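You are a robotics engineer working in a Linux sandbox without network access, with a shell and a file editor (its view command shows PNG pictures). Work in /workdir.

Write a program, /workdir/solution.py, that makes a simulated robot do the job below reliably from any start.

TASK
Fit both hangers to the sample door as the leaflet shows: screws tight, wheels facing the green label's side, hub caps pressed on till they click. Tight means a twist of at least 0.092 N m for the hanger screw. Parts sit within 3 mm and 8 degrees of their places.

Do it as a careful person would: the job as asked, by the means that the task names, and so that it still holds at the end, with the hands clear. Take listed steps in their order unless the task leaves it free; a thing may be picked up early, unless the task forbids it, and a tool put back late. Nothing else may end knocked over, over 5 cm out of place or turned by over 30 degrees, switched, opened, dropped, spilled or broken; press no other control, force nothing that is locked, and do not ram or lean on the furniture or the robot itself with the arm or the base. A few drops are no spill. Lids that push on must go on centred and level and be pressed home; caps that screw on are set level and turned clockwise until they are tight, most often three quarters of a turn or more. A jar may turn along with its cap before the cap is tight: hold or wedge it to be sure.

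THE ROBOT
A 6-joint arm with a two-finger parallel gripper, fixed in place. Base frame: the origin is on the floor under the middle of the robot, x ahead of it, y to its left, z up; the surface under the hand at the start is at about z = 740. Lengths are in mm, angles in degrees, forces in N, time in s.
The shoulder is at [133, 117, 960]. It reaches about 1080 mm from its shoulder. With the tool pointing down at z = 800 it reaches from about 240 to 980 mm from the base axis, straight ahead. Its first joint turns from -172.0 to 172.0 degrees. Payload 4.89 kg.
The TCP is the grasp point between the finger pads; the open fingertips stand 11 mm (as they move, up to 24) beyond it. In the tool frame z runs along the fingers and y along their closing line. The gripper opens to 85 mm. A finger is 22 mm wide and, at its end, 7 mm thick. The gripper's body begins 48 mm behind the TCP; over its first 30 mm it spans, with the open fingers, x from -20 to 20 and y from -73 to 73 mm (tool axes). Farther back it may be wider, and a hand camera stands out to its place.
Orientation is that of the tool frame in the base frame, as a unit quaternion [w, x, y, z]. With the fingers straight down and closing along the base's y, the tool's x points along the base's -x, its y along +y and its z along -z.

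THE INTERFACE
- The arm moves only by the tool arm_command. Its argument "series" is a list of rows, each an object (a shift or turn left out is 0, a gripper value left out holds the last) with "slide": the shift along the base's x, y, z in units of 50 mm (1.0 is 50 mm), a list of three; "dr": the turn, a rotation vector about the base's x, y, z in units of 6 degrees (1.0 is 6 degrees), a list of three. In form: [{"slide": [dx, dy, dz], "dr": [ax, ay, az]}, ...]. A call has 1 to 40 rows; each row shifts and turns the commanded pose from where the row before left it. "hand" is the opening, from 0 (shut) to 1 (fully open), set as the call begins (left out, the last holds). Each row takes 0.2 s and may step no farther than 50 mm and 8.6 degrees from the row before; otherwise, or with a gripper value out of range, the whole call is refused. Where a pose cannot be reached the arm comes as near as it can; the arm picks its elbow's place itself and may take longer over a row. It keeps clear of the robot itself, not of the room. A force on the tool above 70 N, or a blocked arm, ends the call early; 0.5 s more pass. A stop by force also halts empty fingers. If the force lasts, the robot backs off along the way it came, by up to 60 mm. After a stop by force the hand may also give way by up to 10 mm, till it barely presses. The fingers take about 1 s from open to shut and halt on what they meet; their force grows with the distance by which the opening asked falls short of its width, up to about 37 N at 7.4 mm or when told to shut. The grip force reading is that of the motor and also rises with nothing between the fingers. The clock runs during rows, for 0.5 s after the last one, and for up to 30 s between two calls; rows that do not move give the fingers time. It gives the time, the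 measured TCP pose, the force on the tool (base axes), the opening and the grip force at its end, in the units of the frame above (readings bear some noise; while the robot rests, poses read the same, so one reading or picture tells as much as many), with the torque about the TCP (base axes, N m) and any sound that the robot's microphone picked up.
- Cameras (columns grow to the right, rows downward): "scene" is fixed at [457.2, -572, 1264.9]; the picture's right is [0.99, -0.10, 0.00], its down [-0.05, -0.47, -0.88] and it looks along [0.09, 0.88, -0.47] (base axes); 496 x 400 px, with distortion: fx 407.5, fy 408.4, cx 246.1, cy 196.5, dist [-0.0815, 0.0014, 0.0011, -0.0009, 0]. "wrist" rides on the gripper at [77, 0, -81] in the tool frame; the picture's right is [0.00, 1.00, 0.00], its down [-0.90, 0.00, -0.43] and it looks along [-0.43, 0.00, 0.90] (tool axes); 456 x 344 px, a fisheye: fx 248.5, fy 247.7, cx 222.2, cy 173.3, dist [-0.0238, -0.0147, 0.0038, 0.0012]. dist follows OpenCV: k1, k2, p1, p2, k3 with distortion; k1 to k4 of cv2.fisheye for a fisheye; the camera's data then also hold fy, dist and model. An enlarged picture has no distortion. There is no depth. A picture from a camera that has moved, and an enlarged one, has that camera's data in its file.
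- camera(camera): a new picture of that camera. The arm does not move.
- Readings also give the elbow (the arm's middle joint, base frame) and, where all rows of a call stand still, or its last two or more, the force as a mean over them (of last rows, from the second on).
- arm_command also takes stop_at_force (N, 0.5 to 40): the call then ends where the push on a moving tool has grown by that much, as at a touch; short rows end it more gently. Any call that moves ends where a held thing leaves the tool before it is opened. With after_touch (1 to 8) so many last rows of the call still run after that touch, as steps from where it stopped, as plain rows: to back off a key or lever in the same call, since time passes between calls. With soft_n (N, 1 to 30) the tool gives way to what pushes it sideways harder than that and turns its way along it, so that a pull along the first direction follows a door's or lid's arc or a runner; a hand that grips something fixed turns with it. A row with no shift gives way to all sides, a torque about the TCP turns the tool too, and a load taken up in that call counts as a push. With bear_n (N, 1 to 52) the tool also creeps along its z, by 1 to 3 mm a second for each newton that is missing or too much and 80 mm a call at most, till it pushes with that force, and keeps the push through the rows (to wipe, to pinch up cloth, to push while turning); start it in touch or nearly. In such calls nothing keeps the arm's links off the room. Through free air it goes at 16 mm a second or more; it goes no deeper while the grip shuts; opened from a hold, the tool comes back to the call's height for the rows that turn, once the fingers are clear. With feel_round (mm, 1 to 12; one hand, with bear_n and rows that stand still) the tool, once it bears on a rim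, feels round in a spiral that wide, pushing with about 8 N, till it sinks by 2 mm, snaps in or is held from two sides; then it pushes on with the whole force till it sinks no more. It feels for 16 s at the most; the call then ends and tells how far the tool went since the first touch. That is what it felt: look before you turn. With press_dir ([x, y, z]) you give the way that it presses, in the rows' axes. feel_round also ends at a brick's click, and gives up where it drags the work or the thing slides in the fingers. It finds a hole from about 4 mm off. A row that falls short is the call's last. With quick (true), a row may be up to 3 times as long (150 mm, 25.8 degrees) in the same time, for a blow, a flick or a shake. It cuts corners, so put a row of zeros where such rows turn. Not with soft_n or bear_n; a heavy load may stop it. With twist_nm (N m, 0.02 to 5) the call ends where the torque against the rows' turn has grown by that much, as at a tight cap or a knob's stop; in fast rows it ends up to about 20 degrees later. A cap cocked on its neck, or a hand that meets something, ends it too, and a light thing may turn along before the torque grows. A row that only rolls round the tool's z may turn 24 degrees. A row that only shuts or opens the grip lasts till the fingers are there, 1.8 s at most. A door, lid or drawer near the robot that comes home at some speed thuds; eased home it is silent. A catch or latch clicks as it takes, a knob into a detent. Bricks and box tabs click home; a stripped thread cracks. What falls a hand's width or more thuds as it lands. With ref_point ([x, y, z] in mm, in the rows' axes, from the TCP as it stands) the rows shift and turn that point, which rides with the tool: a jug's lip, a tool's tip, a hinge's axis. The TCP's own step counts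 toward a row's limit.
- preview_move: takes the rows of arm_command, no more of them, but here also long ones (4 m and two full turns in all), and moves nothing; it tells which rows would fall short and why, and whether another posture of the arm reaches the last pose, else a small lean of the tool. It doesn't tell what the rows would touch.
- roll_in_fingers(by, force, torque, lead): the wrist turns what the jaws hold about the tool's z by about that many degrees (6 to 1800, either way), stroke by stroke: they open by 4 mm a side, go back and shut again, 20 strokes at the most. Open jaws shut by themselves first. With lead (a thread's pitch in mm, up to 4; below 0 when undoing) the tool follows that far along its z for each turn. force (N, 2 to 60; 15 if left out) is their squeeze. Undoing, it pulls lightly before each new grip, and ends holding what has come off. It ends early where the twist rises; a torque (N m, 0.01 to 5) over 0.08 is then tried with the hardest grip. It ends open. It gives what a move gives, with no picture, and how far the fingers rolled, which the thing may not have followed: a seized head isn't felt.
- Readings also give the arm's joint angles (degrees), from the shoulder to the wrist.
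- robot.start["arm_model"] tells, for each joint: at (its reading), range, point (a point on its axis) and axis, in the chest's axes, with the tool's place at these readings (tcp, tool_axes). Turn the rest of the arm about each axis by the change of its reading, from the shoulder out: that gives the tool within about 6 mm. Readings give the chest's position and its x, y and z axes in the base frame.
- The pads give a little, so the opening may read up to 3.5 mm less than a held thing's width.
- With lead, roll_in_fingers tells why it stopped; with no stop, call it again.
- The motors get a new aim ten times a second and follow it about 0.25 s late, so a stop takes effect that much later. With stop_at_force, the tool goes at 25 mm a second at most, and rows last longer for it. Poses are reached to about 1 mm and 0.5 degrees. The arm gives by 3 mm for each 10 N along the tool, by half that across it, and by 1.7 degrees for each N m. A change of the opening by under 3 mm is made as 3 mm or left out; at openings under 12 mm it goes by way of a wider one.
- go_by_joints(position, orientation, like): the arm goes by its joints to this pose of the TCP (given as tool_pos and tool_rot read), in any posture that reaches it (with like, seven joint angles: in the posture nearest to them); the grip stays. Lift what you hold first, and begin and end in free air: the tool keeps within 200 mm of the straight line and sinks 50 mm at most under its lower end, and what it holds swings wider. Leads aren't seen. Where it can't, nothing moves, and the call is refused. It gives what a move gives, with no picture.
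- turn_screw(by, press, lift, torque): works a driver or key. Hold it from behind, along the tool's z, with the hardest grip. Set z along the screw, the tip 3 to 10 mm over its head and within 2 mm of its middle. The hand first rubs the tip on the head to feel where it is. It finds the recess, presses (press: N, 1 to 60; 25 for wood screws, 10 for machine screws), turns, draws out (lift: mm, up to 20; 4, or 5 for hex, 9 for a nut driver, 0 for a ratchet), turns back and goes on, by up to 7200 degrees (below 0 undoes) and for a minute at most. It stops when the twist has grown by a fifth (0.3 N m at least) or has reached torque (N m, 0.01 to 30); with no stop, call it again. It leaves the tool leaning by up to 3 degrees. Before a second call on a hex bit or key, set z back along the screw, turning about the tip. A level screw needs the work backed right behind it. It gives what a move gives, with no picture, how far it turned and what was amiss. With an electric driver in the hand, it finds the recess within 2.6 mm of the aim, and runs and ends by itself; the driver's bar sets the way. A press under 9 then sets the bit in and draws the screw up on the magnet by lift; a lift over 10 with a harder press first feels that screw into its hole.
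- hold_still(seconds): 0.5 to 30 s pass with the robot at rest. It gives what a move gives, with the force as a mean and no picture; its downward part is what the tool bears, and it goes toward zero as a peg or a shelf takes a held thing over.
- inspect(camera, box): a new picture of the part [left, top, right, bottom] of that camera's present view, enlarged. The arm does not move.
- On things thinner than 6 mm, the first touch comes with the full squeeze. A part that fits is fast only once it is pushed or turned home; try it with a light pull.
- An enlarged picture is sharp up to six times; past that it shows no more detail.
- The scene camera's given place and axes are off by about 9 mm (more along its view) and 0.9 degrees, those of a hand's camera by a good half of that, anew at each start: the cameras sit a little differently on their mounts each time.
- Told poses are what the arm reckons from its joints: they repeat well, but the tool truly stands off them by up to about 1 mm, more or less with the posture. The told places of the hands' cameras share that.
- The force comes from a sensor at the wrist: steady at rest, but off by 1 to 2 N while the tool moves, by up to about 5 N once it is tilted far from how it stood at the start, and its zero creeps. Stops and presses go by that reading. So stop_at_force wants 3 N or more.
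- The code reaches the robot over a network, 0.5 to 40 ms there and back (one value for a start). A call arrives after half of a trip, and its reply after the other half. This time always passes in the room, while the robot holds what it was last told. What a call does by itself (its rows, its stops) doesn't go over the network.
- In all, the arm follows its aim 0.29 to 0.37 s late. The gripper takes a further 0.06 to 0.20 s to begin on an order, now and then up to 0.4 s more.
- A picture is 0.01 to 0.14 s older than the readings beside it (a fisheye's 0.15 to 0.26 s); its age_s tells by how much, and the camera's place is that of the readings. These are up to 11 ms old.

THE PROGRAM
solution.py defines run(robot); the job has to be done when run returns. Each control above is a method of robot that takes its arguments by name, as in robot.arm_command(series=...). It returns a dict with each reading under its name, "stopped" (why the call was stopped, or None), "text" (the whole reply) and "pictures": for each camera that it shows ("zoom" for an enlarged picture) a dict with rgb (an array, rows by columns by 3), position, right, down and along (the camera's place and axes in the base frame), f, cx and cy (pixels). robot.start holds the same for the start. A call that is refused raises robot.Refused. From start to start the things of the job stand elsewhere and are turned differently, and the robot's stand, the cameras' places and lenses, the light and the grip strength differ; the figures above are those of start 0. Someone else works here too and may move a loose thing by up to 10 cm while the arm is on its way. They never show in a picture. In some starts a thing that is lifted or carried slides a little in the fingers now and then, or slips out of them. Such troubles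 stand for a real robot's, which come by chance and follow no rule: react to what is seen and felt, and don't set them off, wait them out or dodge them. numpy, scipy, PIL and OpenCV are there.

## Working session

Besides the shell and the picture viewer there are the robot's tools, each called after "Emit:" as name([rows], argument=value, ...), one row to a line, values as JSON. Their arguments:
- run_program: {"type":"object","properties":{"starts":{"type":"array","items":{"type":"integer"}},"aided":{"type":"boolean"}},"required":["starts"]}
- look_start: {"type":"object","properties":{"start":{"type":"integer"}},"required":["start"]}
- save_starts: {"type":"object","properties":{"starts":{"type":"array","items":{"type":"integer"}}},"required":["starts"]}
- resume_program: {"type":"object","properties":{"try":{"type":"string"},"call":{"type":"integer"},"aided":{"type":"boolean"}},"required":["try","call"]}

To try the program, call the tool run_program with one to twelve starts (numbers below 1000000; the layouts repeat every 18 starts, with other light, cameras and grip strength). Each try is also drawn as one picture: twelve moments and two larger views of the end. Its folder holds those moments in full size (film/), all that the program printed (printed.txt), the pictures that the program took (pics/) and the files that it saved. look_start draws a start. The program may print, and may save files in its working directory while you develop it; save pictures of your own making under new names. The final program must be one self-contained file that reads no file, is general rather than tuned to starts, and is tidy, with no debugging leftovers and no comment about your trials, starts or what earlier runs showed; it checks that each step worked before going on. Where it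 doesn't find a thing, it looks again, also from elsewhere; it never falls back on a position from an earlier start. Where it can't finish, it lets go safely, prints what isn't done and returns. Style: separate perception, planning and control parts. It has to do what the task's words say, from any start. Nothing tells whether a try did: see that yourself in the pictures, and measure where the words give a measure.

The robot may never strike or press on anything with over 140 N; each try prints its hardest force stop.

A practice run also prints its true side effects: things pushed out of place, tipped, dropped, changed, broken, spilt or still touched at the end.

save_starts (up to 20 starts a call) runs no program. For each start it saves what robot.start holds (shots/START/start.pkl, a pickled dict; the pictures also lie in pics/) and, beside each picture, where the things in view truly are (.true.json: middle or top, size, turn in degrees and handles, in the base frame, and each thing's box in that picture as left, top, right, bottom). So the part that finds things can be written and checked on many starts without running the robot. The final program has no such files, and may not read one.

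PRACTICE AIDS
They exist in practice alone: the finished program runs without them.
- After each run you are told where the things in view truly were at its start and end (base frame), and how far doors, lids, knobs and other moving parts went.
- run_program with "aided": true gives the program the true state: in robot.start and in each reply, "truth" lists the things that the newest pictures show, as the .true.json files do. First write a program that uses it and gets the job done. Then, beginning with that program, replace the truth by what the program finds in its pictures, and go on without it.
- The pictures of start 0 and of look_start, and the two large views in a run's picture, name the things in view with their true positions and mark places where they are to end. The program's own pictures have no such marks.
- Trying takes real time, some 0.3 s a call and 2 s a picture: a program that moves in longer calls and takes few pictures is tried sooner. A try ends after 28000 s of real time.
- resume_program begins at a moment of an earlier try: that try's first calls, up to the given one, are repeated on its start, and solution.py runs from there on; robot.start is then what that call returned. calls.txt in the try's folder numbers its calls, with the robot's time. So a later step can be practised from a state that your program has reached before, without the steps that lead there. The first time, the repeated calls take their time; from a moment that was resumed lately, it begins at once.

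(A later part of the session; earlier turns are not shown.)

View /tmp/a.png

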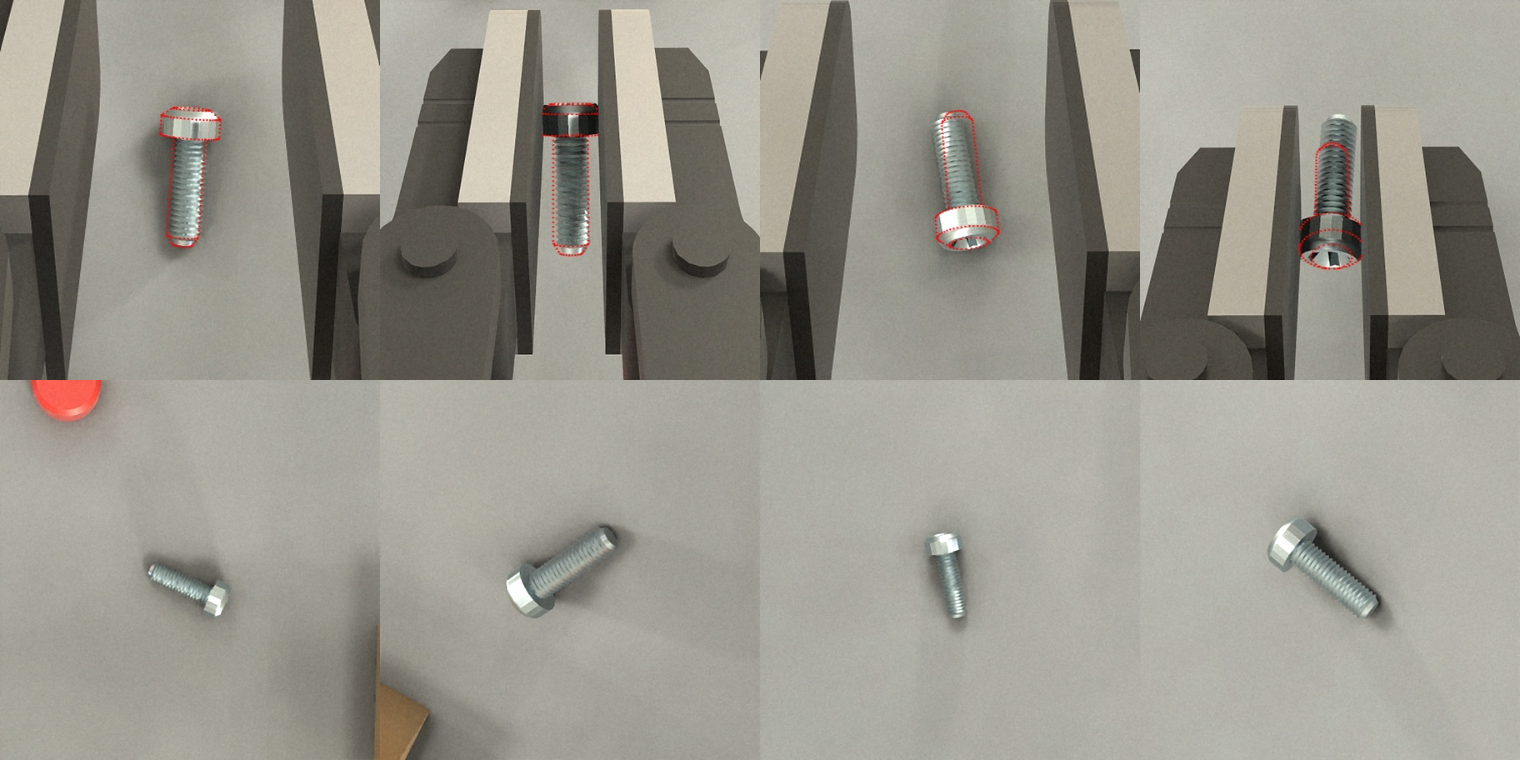

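```bash
cd /workdir && wc -l src/*.py && cat dev/mk3.sh
```

```text
   216 src/a_geometry.py
   205 src/b_parts.py
   220 src/c_fit.py
   276 src/d_scene.py
   204 src/e_plan.py
   203 src/e_qgrasp.py
   196 src/f_control.py
   236 src/g_scout.py
   370 src/h_fitter.py
   123 src/i_job.py
  2249 total
#!/bin/bash
cd /workdir; cat src/*.py dev/dh.py ${1:+dev/$1} > solution.py; python -m pyflakes solution.py 2>/dev/null | head; python -c "import runpy; runpy.run_path('solution.py')"
```

```bash
cd /workdir && cat src/a_geometry.py src/b_parts.py
```

```text
import itertools
from collections import Counter, namedtuple

import cv2
import numpy as np
from scipy import ndimage
from scipy.optimize import least_squares
from scipy.spatial import ConvexHull
from scipy.spatial.transform import Rotation

# =====================================================================================
# Geometry: poses are 4 x 4 matrices, lengths mm, angles degrees
# =====================================================================================

X, Y, Z = np.eye(3)
DOWN = np.diag([-1.0, 1.0, -1.0])


def unit(v):
    v = np.asarray(v, float)
    return v / np.maximum(np.linalg.norm(v, axis=-1, keepdims=True), 1e-12)


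def norm(v):
    return float(np.linalg.norm(v))


def rot(axis, degrees):
    return Rotation.from_rotvec(unit(axis) * np.radians(degrees)).as_matrix()


def axis_turns(axis, degrees):
    return Rotation.from_rotvec(np.radians(degrees)[:, None] * axis).as_matrix()


def turn_vector(R):
    return np.degrees(Rotation.from_matrix(R[:3, :3]).as_rotvec())


def pose(p=(0, 0, 0), R=None):
    T = np.eye(4)
    T[:3, 3] = p
    if R is not None:
        T[:3, :3] = R
    return T


def turned(axis, degrees):
    return pose(R=rot(axis, degrees))


def small_pose(x):
    """The pose for a shift x[:3] and a rotation vector x[3:6]."""
    return pose(x[:3], Rotation.from_rotvec(np.radians(x[3:6])).as_matrix())


def inv(T):
    return pose(-T[:3, :3].T @ T[:3, 3], T[:3, :3].T)


def carry(T, points):
    return np.asarray(points, float) @ T[:3, :3].T + T[:3, 3]


def shifted(T, d):
    return pose(T[:3, 3] + d, T[:3, :3])


def blend(A, B, t):
    w = turn_vector(B[:3, :3] @ A[:3, :3].T)
    return pose(A[:3, 3] + t * (B[:3, 3] - A[:3, 3]), small_pose(np.r_[0, 0, 0, t * w])[:3, :3] @ A[:3, :3])


def angle_between(a, b):
    return float(np.degrees(np.arccos(np.clip(unit(a) @ unit(b), -1, 1))))


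def swing(a, b):
    """The shortest rotation that takes direction a to direction b."""
    axis = np.cross(a, b)
    if norm(axis) < 1e-9:
        axis = np.cross(a, X if abs(unit(a)[0]) < 0.9 else Y)
    return rot(axis, angle_between(a, b))


def heading(v):
    return float(np.degrees(np.arctan2(v[1], v[0])))


def wrap(degrees):
    return (degrees + 180.0) % 360.0 - 180.0


def box(x, y, z):
    """Corners of a box; each argument is a (low, high) pair or a half width."""
    spans = [(-s, s) if np.isscalar(s) else s for s in (x, y, z)]
    return np.array(list(itertools.product(*spans)), float)


def ring(r, z, at=(0, 0), n=36):
    a = np.arange(n) * 2 * np.pi / n
    return np.c_[at[0] + r * np.cos(a), at[1] + r * np.sin(a), np.full(n, float(z))]


def lathe(*profile, n=36):
    return np.vstack([ring(r, z, n=n) for r, z in profile])


def frame(hx, hy, z, at=(0, 0)):
    return np.array([[-hx, -hy, z], [hx, -hy, z], [hx, hy, z], [-hx, hy, z]], float) + [at[0], at[1], 0]


class Shape:
    """A union of convex solids, with sample points along its edges and along marks on its faces."""

    def __init__(self, solids, marks=(), step=1.0):
        self.solids, self.planes, samples = [], [], []
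        for corners in solids:
            hull = ConvexHull(corners)
            self.solids.append(corners[hull.vertices])
            self.planes.append(np.unique(hull.equations.round(5), axis=0))
            normals = hull.equations[:, :3]
            for i, others in enumerate(hull.neighbors):
                for k, j in enumerate(others):
                    bend = normals[i] @ normals[j]
                    if j > i and bend < 0.99999:
                        a, b = corners[np.delete(hull.simplices[i], k)]
                        samples += self._along(a, b, normals[i], normals[j], bend < 0.9, step)
        first_mark = len(samples)
        for outline, normal in marks:
            for a, b in zip(outline, np.roll(outline, -1, axis=0)):
                samples += self._along(a, b, normal, normal, True, step)
        table = np.array(samples)
        self.points, self.tangents, self.n1, self.n2 = (table[:, i:i + 3] for i in (0, 3, 6, 9))
        self.sharp, self.lengths = table[:, 12] > 0, table[:, 13]
        self.exposed = self.points.copy()
        sunk = np.maximum(-self.distance(self.points[first_mark:]), 0)
        self.exposed[first_mark:] += self.n1[first_mark:] * sunk[:, None]
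        self.corners = np.vstack(self.solids)
        self.middle = (self.corners.min(0) + self.corners.max(0)) / 2
        self.radius = float(np.linalg.norm(self.corners - self.middle, axis=1).max())

    @staticmethod
    def _along(a, b, n1, n2, sharp, step):
        length = norm(b - a)
        n = max(1, round(length / step))
        return [np.r_[a + (b - a) * (i + 0.5) / n, (b - a) / length, n1, n2, sharp, length / n] for i in range(n)]

    def hides(self, points, eye, margin=-0.15):
        """Which points (own frame) have this shape between them and the eye."""
        hidden = np.zeros(len(points), bool)
        for planes in self.planes:
            height = points @ planes[:, :3].T + planes[:, 3] - margin
            rate = (eye - points) @ planes[:, :3].T
            t = -height / np.where(np.abs(rate) < 1e-9, 1e-9, rate)
            enter = np.where(rate <= -1e-9, t, 0).max(1)
            leave = np.where(rate > -1e-9, t, 1).min(1)
            hidden |= np.maximum(enter, 0) < np.minimum(leave, 1)
        return hidden

    def visible(self, eye):
        """Indices of the edge samples that show from the eye (own frame)."""
        to_eye = eye - self.points
        f1, f2 = (to_eye * self.n1).sum(1) > 0, (to_eye * self.n2).sum(1) > 0
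        index = np.flatnonzero((f1 != f2) | (self.sharp & f1))
        return index[~self.hides(self.exposed[index], eye)]

    def distance(self, points):
        """A lower bound of the distance of each point (own frame) from the shape."""
        return np.min([(points @ p[:, :3].T + p[:, 3]).max(1) for p in self.planes], axis=0)


class Boxes:
    """A set of oriented boxes."""

    def __init__(self, centres, axes, halves):
        self.centres, self.halves = np.reshape(centres, (-1, 3)), np.reshape(halves, (-1, 3))
        self.axes = np.reshape(axes, (-1, 3, 3))

    @staticmethod
    def round(*clouds, grow=0.0):
        low, high = (np.array([f(c, axis=0) for c in clouds]) for f in (np.min, np.max))
        return Boxes((low + high) / 2, [np.eye(3)] * len(clouds), (high - low) / 2 + grow)

    def at(self, T):
        return Boxes(carry(T, self.centres), T[:3, :3] @ self.axes, self.halves)

    @staticmethod
    def join(*sets):
        return Boxes(*(np.concatenate([getattr(boxes, k) for boxes in sets]) for k in ("centres", "axes", "halves")))

    def gaps(self, centres, axes, halves, far=40.0):
        """For each of the given boxes, a lower bound of its distance from this set (far at the most)."""
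        local = np.einsum("noi,oij->noj", centres[:, None] - self.centres, self.axes)
        rough = np.linalg.norm(np.maximum(np.abs(local) - self.halves, 0), axis=2) - np.linalg.norm(halves, axis=1)[:, None]
        n, o = np.nonzero(rough < far)
        C = np.swapaxes(self.axes[o], 1, 2) @ axes[n]
        A, t, mine, theirs = np.abs(C), local[n, o], self.halves[o], halves[n]
        gap = np.maximum((np.abs(t) - mine - np.einsum("mij,mj->mi", A, theirs)).max(1),
                         (np.abs(np.einsum("mij,mi->mj", C, t)) - theirs - np.einsum("mij,mi->mj", A, mine)).max(1))
        a, b = [1, 2, 0], [2, 0, 1]
        apart = (np.abs(t[:, b, None] * C[:, a] - t[:, a, None] * C[:, b]) - mine[:, a, None] * A[:, b] - mine[:, b, None] * A[:, a]
                 - theirs[:, None, a] * A[:, :, b] - theirs[:, None, b] * A[:, :, a])
        length = np.sqrt(np.maximum(1 - C * C, 1e-9))
        gap = np.maximum(gap, np.where(length > 0.02, apart / length, -far).max((1, 2)))
        out = np.full(len(centres), far)
        np.minimum.at(out, n, gap)
        return out

    def hide(self, points, eye):
        """Which points have one of the boxes between them and the eye."""
        start = np.einsum("noi,oij->noj", points[:, None] - self.centres, self.axes)
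        run = np.einsum("noi,oij->noj", np.broadcast_to((eye - points)[:, None], start.shape), self.axes)
        run = np.where(np.abs(run) < 1e-9, 1e-9, run)
        a, b = (-self.halves - start) / run, (self.halves - start) / run
        return (np.maximum(np.minimum(a, b).max(2), 0) < np.minimum(np.maximum(a, b).min(2), 1)).any(1)


# =====================================================================================
# The things of the job
# =====================================================================================

TABLE = 740.0

# The door has its origin midway between the floors of its recesses, x along it and y toward the label's side.
DOOR_HEIGHT = 101.8
RECESSES, HOLES = (115.0, -115.0), (28.0, -28.0)
LABEL = np.array([[x, 17.5, z] for x, z in ((-45, -52.8), (45, -52.8), (45, -26.8), (-45, -26.8))])
DOOR = Shape([box(180, 17.5, (-96, 3))],
             [(LABEL, Y)] + [(frame(38.5, 13.5, 3, (x, 0)), Z) for x in RECESSES]
             + [(ring(2.6, 0, (x + dx, 0), 18), Z) for x in RECESSES for dx in HOLES], step=1.5)
DOOR_BOXES = Boxes.round(box(180, 17.5, (-96, 2.4)))
DOOR_FEET = Shape([box(x, y, (-DOOR_HEIGHT, z)) for x in ((110, 150), (-150, -110)) for y, z in ((55, -97.5), (22, -56))]
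                  + [lathe((5, -98), (5, -94), n=8) + [x, y, 0] for x in (-130, 130) for y in (-42, 42)], step=100)

# The part of the table, round the door, that is searched; and where the arm does not go.
WORK_SPACE = box((-560, 540), (-430, 260), (-150, 700))
NO_GO = Boxes.round(box(2000, (-900, -430), 2000), box((540, 900), 2000, 2000), box((-1500, -560), (-900, -100), (-200, 200)))

# The leaflet has its origin at the middle of its foot and leans back, away from y.
LEAFLET_LEAN = pose([0, 0, 1], rot(X, 29.6))
LEAFLET = Shape([np.vstack([carry(LEAFLET_LEAN, box(210, (-1.5, 0), (0, 301))), box(210, (-195, -193), (0, 1))])], step=100)
LEAFLET_BOXES = Boxes.join(Boxes.round(box(213, (-90, 3), (0, 304))).at(LEAFLET_LEAN), Boxes.round(box(213, (-198, -110), (0, 180))))

BRACKET = Shape([box(38, 13, (0, 3)), box(13, 7.5, (3, 27))],
                [(frame(10, 4.5, 27), Z)] + [(ring(3.15, z, (x, 0), 18), n) for x in HOLES for z, n in ((3, Z), (0, -Z))])
POST = Shape([np.vstack([lathe((9.5, 0), (9.5, 8)), box(9.5, (-43, 0), (0, 8)), box(8.5, (-44, 0), (1, 7))]),
              lathe((6.5, 8), (6.5, 12.2)), lathe((4, 12.2), (4, 22.4)), lathe((2.8, 22.4), (2.8, 28), (1.8, 30))])
WHEEL = Shape([lathe((15.1, 0), (17, 2.2), (17, 7.8), (15.1, 10))], [(ring(4.35, 10), Z), (ring(4.35, 0), -Z)])
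CAP = Shape([lathe((8, 0), (8, 9.8), (6.8, 11))], [(ring(3, 0, n=20), -Z)])
SCREW = Shape([lathe((4.6, 0), (4.6, 2.9), (2.9, 4.1), n=24), lathe((2.45, 0), (2.45, -14.7), (1.6, -16), n=24)], step=0.6)


def rounded_box(half, low, high, r):
    """Corners of an upright square bar with rounded edges."""
    quarter = np.radians([0, 22.5, 45, 67.5, 90])
    ball = np.array([(np.cos(a) * np.cos(b), np.sin(a) * np.cos(b), np.sin(b)) for a in quarter for b in quarter]) * r
    corners = [(ball + [half - r, half - r, 0]) * [sx, sy, sz] + [0, 0, z]
               for sx in (-1, 1) for sy in (-1, 1) for sz, z in ((-1, low + r), (1, high - r))]
    return np.unique(np.vstack(corners).round(4), axis=0)


# The driver has its origin at the tip, and its way bar along x.
DRIVER_LENGTH, DRIVER_WIDTH = 220.0, 41.4
DRIVER = Shape([rounded_box(DRIVER_WIDTH / 2, 114, DRIVER_LENGTH, 5.5), lathe((6, 86), (14, 95), (14, 114), n=24),
                lathe((0.6, 0), (2.4, 3.5), (2.4, 14), n=16), lathe((3, 16), (3, 86), n=16)],
               [(frame(*half, DRIVER_LENGTH), Z) for half in ((5.2, 1.2), (1.2, 5.2))], step=1.5)
DRIVER_BOXES = Boxes.round(*DRIVER.solids, box(31, 4, (98, 107)))
BLOCK_HEIGHT, IN_BLOCK = 70.0, pose([0, 0, 5.5])
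TOOL_BLOCK = Shape([box(35, 52.5, (0, BLOCK_HEIGHT))], [(ring(4.8, BLOCK_HEIGHT, n=20), Z)], step=1.5)
PARKED_DRIVER = Shape([carry(IN_BLOCK, solid) for solid in DRIVER.solids] + TOOL_BLOCK.solids, step=2)

Grip = namedtuple("Grip", "centre axis width")


class Kind:
    """A kind of loose part.

    rests: how it can lie, the usual way first; twins: the turns that leave it looking the same;
    grips: where it can be pinched, the best first; lean: the tool's best lean for that;
    colour: a test of its redness, yellowness and brightness against the table's."""

    def __init__(self, name, shape, rests, twins, grips, lean, colour):
        self.name, self.shape, self.twins, self.lean, self.colour = name, shape, twins, lean, colour
        self.rests = [pose([*-(R @ shape.middle)[:2], -(shape.corners @ R[2]).min()], R) for R in rests]
        self.grips = [Grip(np.array(centre, float), axis, width) for centre, axis, width in grips]
        self.round = len(twins) > 2


UPRIGHT, OVER, ON_END = np.eye(3), rot(X, 180), rot(Y, 90)
SPINS = [turned(Z, a) for a in range(0, 360, 15)]
BRACKETS = Kind("bracket", BRACKET, [UPRIGHT, rot(X, 102.9), OVER, rot(Y, 136.2)], SPINS[::12],
                [((0, 0, 21), X, 26), ((0, 0, 21), Y, 15), ((0, 0, 1.5), X, 76)], 0,
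                lambda red, yellow, bright: red < 0.35 and (yellow > 0.2 or bright > 0.3))
SCREWS = Kind("screw", SCREW, [rot(Y, 82), OVER], SPINS, [((0, 0, 1.45), Y, 9.2)], 48,
              lambda red, yellow, bright: abs(red) < 0.15 and yellow < 0.2)
POSTS = Kind("post", POST, [UPRIGHT, ON_END, rot(Y, -90), rot(X, 153.4)], SPINS[:1], [((0, -3, 4), X, 19), ((0, -17, 4), Y, 53.5)], 45,
             lambda red, yellow, bright: abs(red) < 0.15 and yellow < 0.2)
WHEELS = Kind("wheel", WHEEL, [UPRIGHT, ON_END], SPINS + [spin @ pose([0, 0, 10], OVER) for spin in SPINS], [((0, 0, 5), Y, 34)], 38,
              lambda red, yellow, bright: red < 0.2 and yellow < 0.3 and bright > 0.05)
CAPS = Kind("cap", CAP, [UPRIGHT, ON_END, OVER], SPINS, [((0, 0, 6), Y, 16)], 38, lambda red, yellow, bright: red > 0.35)
KINDS = [BRACKETS, SCREWS, POSTS, WHEELS, CAPS]

# Where a part goes: its pose on the door, the way and depth that it goes in, the site of what takes it,
# the side play at the mouth, the forces with which it is tried, how far short of its place it may be seen,
# and the point of it that is pressed if it stands shorter.
Site = namedtuple("Site", "name kind place way depth host play forces leeway crown")
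SCREW_STANDING, SCREW_TIGHT, TIGHT_TWIST = 15.3, 3.0, 0.092


def leaflet_sites():
    """The sites in the order of the leaflet."""
    sites = []
    for side, x in zip(("left", "right"), RECESSES):
        post = pose([x, -4, 47], np.c_[-X, Z, Y])
        sites += [Site(f"{side} bracket", BRACKETS, pose([x, 0, 0]), -Z, 3.0, "door", 0.35, (3,), 2.2, (0, 0, 27))]
        sites += [Site(f"{side} bracket's {which} screw", SCREWS, pose([x + dx, 0, SCREW_STANDING]), -Z, 3.7, f"{side} bracket", 1.3, (3,), 2.0, None)
                  for which, dx in zip(("left", "right"), HOLES)]
        sites += [Site(f"{side} post", POSTS, post, -Z, 24.0, f"{side} bracket", 1.2, (4, 8, 12), 2.2, (0, 9.5, 4)),
                  Site(f"{side} wheel", WHEELS, post @ pose([0, 0, 12.3]), -Y, 17.7, f"{side} post", 1.0, (4, 7, 10), 3.8, (0, 8, 10)),
                  Site(f"{side} cap", CAPS, post @ pose([0, 0, 22.5]), -Y, 7.5, f"{side} wheel", 1.0, (3, 5), 2.4, (0, 0, 11))]
    return sorted(sites, key=lambda site: KINDS.index(site.kind))


def finger_reach(opening):
    """How far the fingertips stand beyond the TCP."""
    return float(np.sqrt(57.5 ** 2 - ((opening - 11) / 2) ** 2) - 33.3)


def finger_solids(opening):
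    """Pad, pad holder and knuckle of both fingers, in the tool frame."""
    tip, y = finger_reach(opening), opening / 2
    one = [box(11, (y, y + 7.5), (tip - 37.5, tip)), box(7.5, (y + 7, y + 14), (tip - 40, tip - 6.5)),
           box(14, (y + 1, y + 24), (tip - 58, tip - 38.5))]
    return one + [corners * [1, -1, 1] for corners in one]


def link_solids(opening):
    """The gripper's palm and the links that carry the fingers."""
    width = 62 + 11 * opening / 85
    return [box(20, width, (-95, -45)), box(20, min(width, opening / 2 + 38), (-45, finger_reach(opening) - 54))]


def hand_boxes(*openings):
    """The fingers at these openings, the gripper's body, the camera and the last wrist link."""
    body = [box(38, 38, (-200, -92)), box((-56, -32), 17, (-127, -88)), box((63, 103), 14, (-124, -84)),
            box((35, 70), 8, (-132, -100)), box(42, 42, (-300, -200))]
    fingers = [solid for opening in openings for solid in finger_solids(opening)]
    return Boxes.join(Boxes.round(*fingers), Boxes.round(*link_solids(max(openings)), grow=1), Boxes.round(*body, grow=4))


def hand_blockers(opening, tool):
    """What the hand hides from its own camera."""
    return [(Shape(finger_solids(opening), step=100), tool, 0.5), (Shape(link_solids(opening), step=100), tool, 1.0)]


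class Thing:
    """A shape at a pose; with a kind where it is a part of the job, and astray where that rests on something else."""

    def __init__(self, shape, T, kind=None, boxes=None, astray=False):
        self.shape, self.T, self.kind, self.astray = shape, T, kind, astray
        self.own_boxes = boxes or Boxes.round(*shape.solids)
        self.troubles = 0

    @property
    def boxes(self):
        return self.own_boxes.at(self.T)

    @property
    def middle(self):
        return carry(self.T, self.shape.middle)

    @property
    def bottom(self):
        return carry(self.T, self.shape.corners)[:, 2].min()

    def gap(self, points):
        """How far points are from the thing."""
        return self.shape.distance(carry(inv(self.T), np.atleast_2d(points))).reshape(np.shape(points)[:-1])


class Bench:
    """What is known of the table: the things that have a place, by name, and those that lie loose."""

    def __init__(self):
        self.table, self.placed, self.loose = TABLE, {}, []

    @property
    def things(self):
        return [*self.placed.values(), *self.loose]

    @property
    def door(self):
        return self.placed["door"].T

    def parts(self, kind):
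        return [thing for thing in self.loose if thing.kind is kind]

    def add(self, new):
        """Note a loose thing. Of two that overlap, a part counts before a thing of no kind, then the larger."""
        def rank(thing):
            return thing.kind is not None, thing.shape.radius

        rivals = [old for old in self.loose if (new.gap(old.middle) < 3 or old.gap(new.middle) < 3) and not new.astray]
        self.forget(*(old for old in rivals if rank(old) <= rank(new)))
        if all(rank(old) <= rank(new) or (old.kind and not new.kind and old.gap(new.middle) > 3) for old in rivals):
            self.loose.append(new)

    def forget(self, *things):
        self.loose = [thing for thing in self.loose if thing not in things]
        self.placed = {name: thing for name, thing in self.placed.items() if thing not in things}

    def over_table(self, points):
        return bool((carry(inv(self.door), points)[:, 1] < WORK_SPACE[:, 1].max()).all())

    def cells(self, step=20.0):
        """Points all over the work space, on the table and clear of what has its place there."""
        low, high = WORK_SPACE.min(0) + 25, WORK_SPACE.max(0) - 15
        x, y = (v.ravel() for v in np.meshgrid(np.arange(low[0], high[0], step), np.arange(high[1], low[1], -step)))
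        cells = carry(self.door, np.c_[x, y, 0 * x + 8 - DOOR_HEIGHT])
        return cells[np.all([thing.gap(cells) > 7 for thing in self.placed.values()], axis=0)]
```

```bash
cd /workdir && cat src/c_fit.py
```

```text
# =====================================================================================
# Perception: pictures and the fitting of shapes to their edges
# =====================================================================================

def camera_pose(picture):
    axes = np.c_[picture["right"], picture["down"], picture["along"]]
    return pose(picture["position"], Rotation.from_matrix(axes).as_matrix())


def lens_pixels(picture, local):
    """Pixels of points given in the camera's own axes, with the lens's distortion."""
    x, y, z = np.atleast_2d(local).T
    k = picture.get("dist", np.zeros(5))
    if picture.get("model") == "fisheye":
        r = np.maximum(np.hypot(x, y), 1e-9)
        t = np.arctan2(r, z)
        scale = t * (1 + k[0] * t ** 2 + k[1] * t ** 4 + k[2] * t ** 6 + k[3] * t ** 8) / r
    else:
        z = np.maximum(z, 1e-6)
        r2 = np.minimum((x * x + y * y) / (z * z), 2.0)
        scale = (1 + k[0] * r2 + k[1] * r2 ** 2) / z
    return np.c_[picture["f"] * x * scale + picture["cx"], picture.get("fy", picture["f"]) * y * scale + picture["cy"]]


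class View:
    """An undistorted picture, the camera's pose, and the things known to stand in its way."""

    def __init__(self, picture, tool, mount, blockers=()):
        self.rgb = np.ascontiguousarray(picture["rgb"], dtype=np.uint8)
        self.tool, self.T = tool, tool @ mount
        self.f, self.centre = picture["f"], np.array([picture["cx"], picture["cy"]])
        self.size = np.array(self.rgb.shape[1::-1])
        self.blockers = list(blockers)
        self._slopes, self._covers = {}, {}

    @property
    def eye(self):
        return self.T[:3, 3]

    def pixels(self, points):
        local = (np.asarray(points, float) - self.eye) @ self.T[:3, :3]
        return local[..., :2] / np.maximum(local[..., 2:], 1.0) * self.f + self.centre

    def rays(self, pixels):
        flat = (np.asarray(pixels, float) - self.centre) / self.f
        return np.concatenate([flat, np.ones_like(flat[..., :1])], axis=-1) @ self.T[:3, :3].T

    def on_level(self, pixels, z):
        rays = self.rays(pixels)
        return self.eye + rays * ((z - self.eye[2]) / np.minimum(rays[..., 2:], -1e-3))

    def scale(self, point):
        """Pixels for each mm at that point."""
        return self.f / max((point - self.eye) @ self.T[:3, 2], 1.0)

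    def inside(self, pixels, margin=0):
        return ((pixels >= margin) & (pixels <= self.size - 1 - margin)).all(-1)

    def blocked(self, points):
        hidden = np.zeros(len(points), bool)
        for shape, T, margin in self.blockers:
            back = inv(T)
            hidden |= shape.hides(carry(back, points), carry(back, self.eye), margin)
        return hidden

    def sample(self, image, pixels):
        pixels = np.asarray(pixels, np.float32)
        flat = pixels.reshape(-1, 2)
        padded = np.zeros((-(-len(flat) // 1024) * 1024 or 1024, 2), np.float32)
        padded[:len(flat)] = flat
        out = cv2.remap(image, padded.reshape(-1, 1024, 2), None, cv2.INTER_LINEAR, borderMode=cv2.BORDER_REPLICATE)
        return out.reshape(len(padded), -1)[:len(flat)].reshape(pixels.shape[:-1] + image.shape[2:])

    def slopes(self, blur):
        """Colour gradients in the log domain (scaled to the step's height), and their noise level."""
        if blur not in self._slopes:
            level = cv2.GaussianBlur(np.log(self.rgb.astype(np.float32) + 25), (0, 0), blur)
            grey = level.mean(2, keepdims=True)
            level = grey + 1.5 * (level - grey)
            gain = 2.5 * np.hypot(blur, 1.0) / 8 / np.sqrt(3)
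            gx, gy = (cv2.Sobel(level, cv2.CV_32F, *d, scale=gain) for d in ((1, 0), (0, 1)))
            self._slopes[blur] = gx, gy, float(np.median(np.sqrt((gx * gx + gy * gy).sum(2))))
        return self._slopes[blur]

    def edge_strength(self, pixels, normals, blur):
        """0 to 1: how clearly an edge with these normals passes through these pixels."""
        gx, gy, noise = self.slopes(blur)
        gx, gy = self.sample(gx, pixels), self.sample(gy, pixels)
        nx, ny = normals[..., :1].astype(np.float32), normals[..., 1:].astype(np.float32)
        across = np.sqrt(np.square(gx * nx + gy * ny).sum(-1))
        along = np.sqrt(np.square(gy * nx - gx * ny).sum(-1))
        step = np.maximum(across - along - 0.5 * noise, 0)
        return step / (step + 0.05 + noise) * self.inside(pixels, 2)

    def outline(self, shape, T):
        """The edge samples of a shape that show here: own-frame points, pixels, normals and weights."""
        index = shape.visible(carry(inv(T), self.eye))
        index = index[~self.blocked(carry(T, shape.points[index]))]
        points = carry(T, shape.points[index])
        pixels = self.pixels(points)
        run = self.pixels(points + shape.tangents[index] @ T[:3, :3].T * shape.lengths[index, None]) - pixels
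        keep = self.inside(pixels, 3)
        normals = unit(run[keep, ::-1] * [1, -1])
        return shape.points[index[keep]], pixels[keep], normals, np.linalg.norm(run[keep], axis=1)

    def within(self, mask, points):
        """Which of the points show inside a mask."""
        pixels = self.pixels(points)
        return self.inside(pixels) & (self.sample(mask.astype(np.float32), pixels) > 0.5)

    def silhouette(self, shape, T, grow=0):
        mask = np.zeros(self.rgb.shape[:2], np.uint8)
        for solid in shape.solids:
            points = carry(T, solid)
            if ((points - self.eye) @ self.T[:3, 2]).max() > 1:
                corners = np.clip(self.pixels(points), -3e4, 3e4).round().astype(np.int32)
                cv2.fillConvexPoly(mask, cv2.convexHull(corners), 1)
        return grown(mask, grow)

    def covered(self):
        """The mask of the things known to stand in the way, with a seam round them."""
        key = len(self.blockers), self.T.tobytes()
        if key not in self._covers:
            margins = [2 + (2.5 + margin) * min(self.scale(carry(T, shape.middle)), 5) for shape, T, margin in self.blockers]
            self._covers[key] = np.any([self.silhouette(*blocker[:2], m) for blocker, m in zip(self.blockers, margins)], axis=0)
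        return self._covers[key]


def grown(mask, pixels):
    """The mask widened by so many pixels, or narrowed where negative."""
    mask = mask.astype(np.uint8)
    if pixels > 0:
        return cv2.distanceTransform(1 - mask, cv2.DIST_L2, 3) <= pixels
    if pixels < 0:
        return cv2.distanceTransform(mask, cv2.DIST_L2, 3) > -pixels
    return mask > 0


def match_edges(view, shape, T, reach):
    """For each edge sample, the likeliest picture edge within reach (mm) across it."""
    points, pixels, normals, lengths = view.outline(shape, T)
    scale = view.scale(carry(T, shape.middle))
    span = max(reach * scale, 2.0)
    steps = np.arange(-np.ceil(span) - 1, np.ceil(span) + 1.5)
    blur = 1.0 if span < 8 else 1.6
    profile = view.edge_strength(pixels[:, None] + steps[:, None] * normals[:, None], normals[:, None], blur)
    before, here, after = profile[:, :-2], profile[:, 1:-1], profile[:, 2:]
    merit = here * (here >= before) * (here > after) * np.exp(-(steps[1:-1] / span) ** 2)
    best = merit.argmax(1) if len(points) else np.zeros(0, int)
    a, b, c = (v[np.arange(len(best)), best] for v in (before, here, after))
    offset = steps[1:-1][best] + np.clip(0.5 * (a - c) / np.minimum(a - 2 * b + c, -1e-6), -0.5, 0.5)
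    found = merit.max(1, initial=0) > 0.05
    weights = b * lengths / scale
    return points[found], (pixels + offset[:, None] * normals)[found], normals[found], weights[found], scale


def edge_misfit(view, T, matches):
    points, targets, normals, _, scale = matches
    return ((view.pixels(carry(T, points)) - targets) * normals).sum(1) / scale


def edge_score(views, shape, T):
    """Mean strength of the picture's edges along the shape's outline, and that outline's length in mm."""
    total = length = 0.0
    for view in views:
        _, pixels, normals, lengths = view.outline(shape, T)
        scale = view.scale(carry(T, shape.middle))
        steps = np.array([-1.0, 0.0, 1.0]) * max(0.7, 0.12 * scale)
        near = pixels[:, None] + steps[:, None] * normals[:, None]
        total += view.edge_strength(near, normals[:, None], 1.0).max(1, initial=0) @ lengths / scale
        length += lengths.sum() / scale
    return total / max(length, 1e-6), length


def fit_pose(views, shape, T, spread, axes=np.eye(3), reaches=(2.0, 1.2, 0.7, 0.4, 0.3)):
    """Refine a pose. spread: how far it may plausibly shift along and turn about the given axes."""
    spread = np.asarray(spread, float)
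    free = np.flatnonzero(spread > 0)
    pivot = pose(carry(T, shape.middle), axes)
    local = inv(pivot) @ T

    def at(x):
        return pivot @ small_pose(x) @ local

    x = np.zeros(6)
    for reach in reaches:
        matches = [match_edges(view, shape, at(x), reach) for view in views]
        weights = np.concatenate([m[3] for m in matches])
        if len(weights) < 6:
            break

        def misfit(x):
            moved = at(x)
            return np.concatenate([edge_misfit(view, moved, m) for view, m in zip(views, matches)])

        slope = np.array([misfit(x + 0.01 * np.eye(6)[i]) - misfit(x) for i in free]).T / 0.01
        for _ in range(4):
            error = misfit(x)
            w = weights / (1 + (error / (0.35 * reach)) ** 2) / 0.3 ** 2
            prior = 1 / spread[free] ** 2
            x[free] -= np.linalg.solve((slope.T * w) @ slope + np.diag(prior), slope.T @ (w * error) + prior * x[free])
    return at(x)


def slide_search(views, shape, T, u, v, reach, step):
    """The best shift of a pose along two directions, by the strength of the edges met, and its score."""
    ticks = [np.arange(-(r // s), r // s + 1) * s for r, s in zip(np.broadcast_to(reach, 2), np.broadcast_to(step, 2))]
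    shifts = (ticks[0][:, None, None] * u + ticks[1][None, :, None] * v).reshape(-1, 3)
    scores, total = np.zeros(len(shifts)), 1e-6
    for view in views:
        points, _, normals, lengths = view.outline(shape, T)
        if len(points) > 5:
            thin = slice(None, None, max(1, len(points) // 110))
            blur = float(np.clip(round(0.5 * np.min(step) * view.scale(carry(T, points.mean(0)))), 1, 4))
            pixels = view.pixels(carry(T, points[thin]) + shifts[:, None])
            scores += view.edge_strength(pixels, normals[None, thin], blur) @ lengths[thin] / lengths[thin].sum()
            total += 1
    return (shifted(T, shifts[scores.argmax()]) if scores.any() else T), float(scores.max() / total)
```

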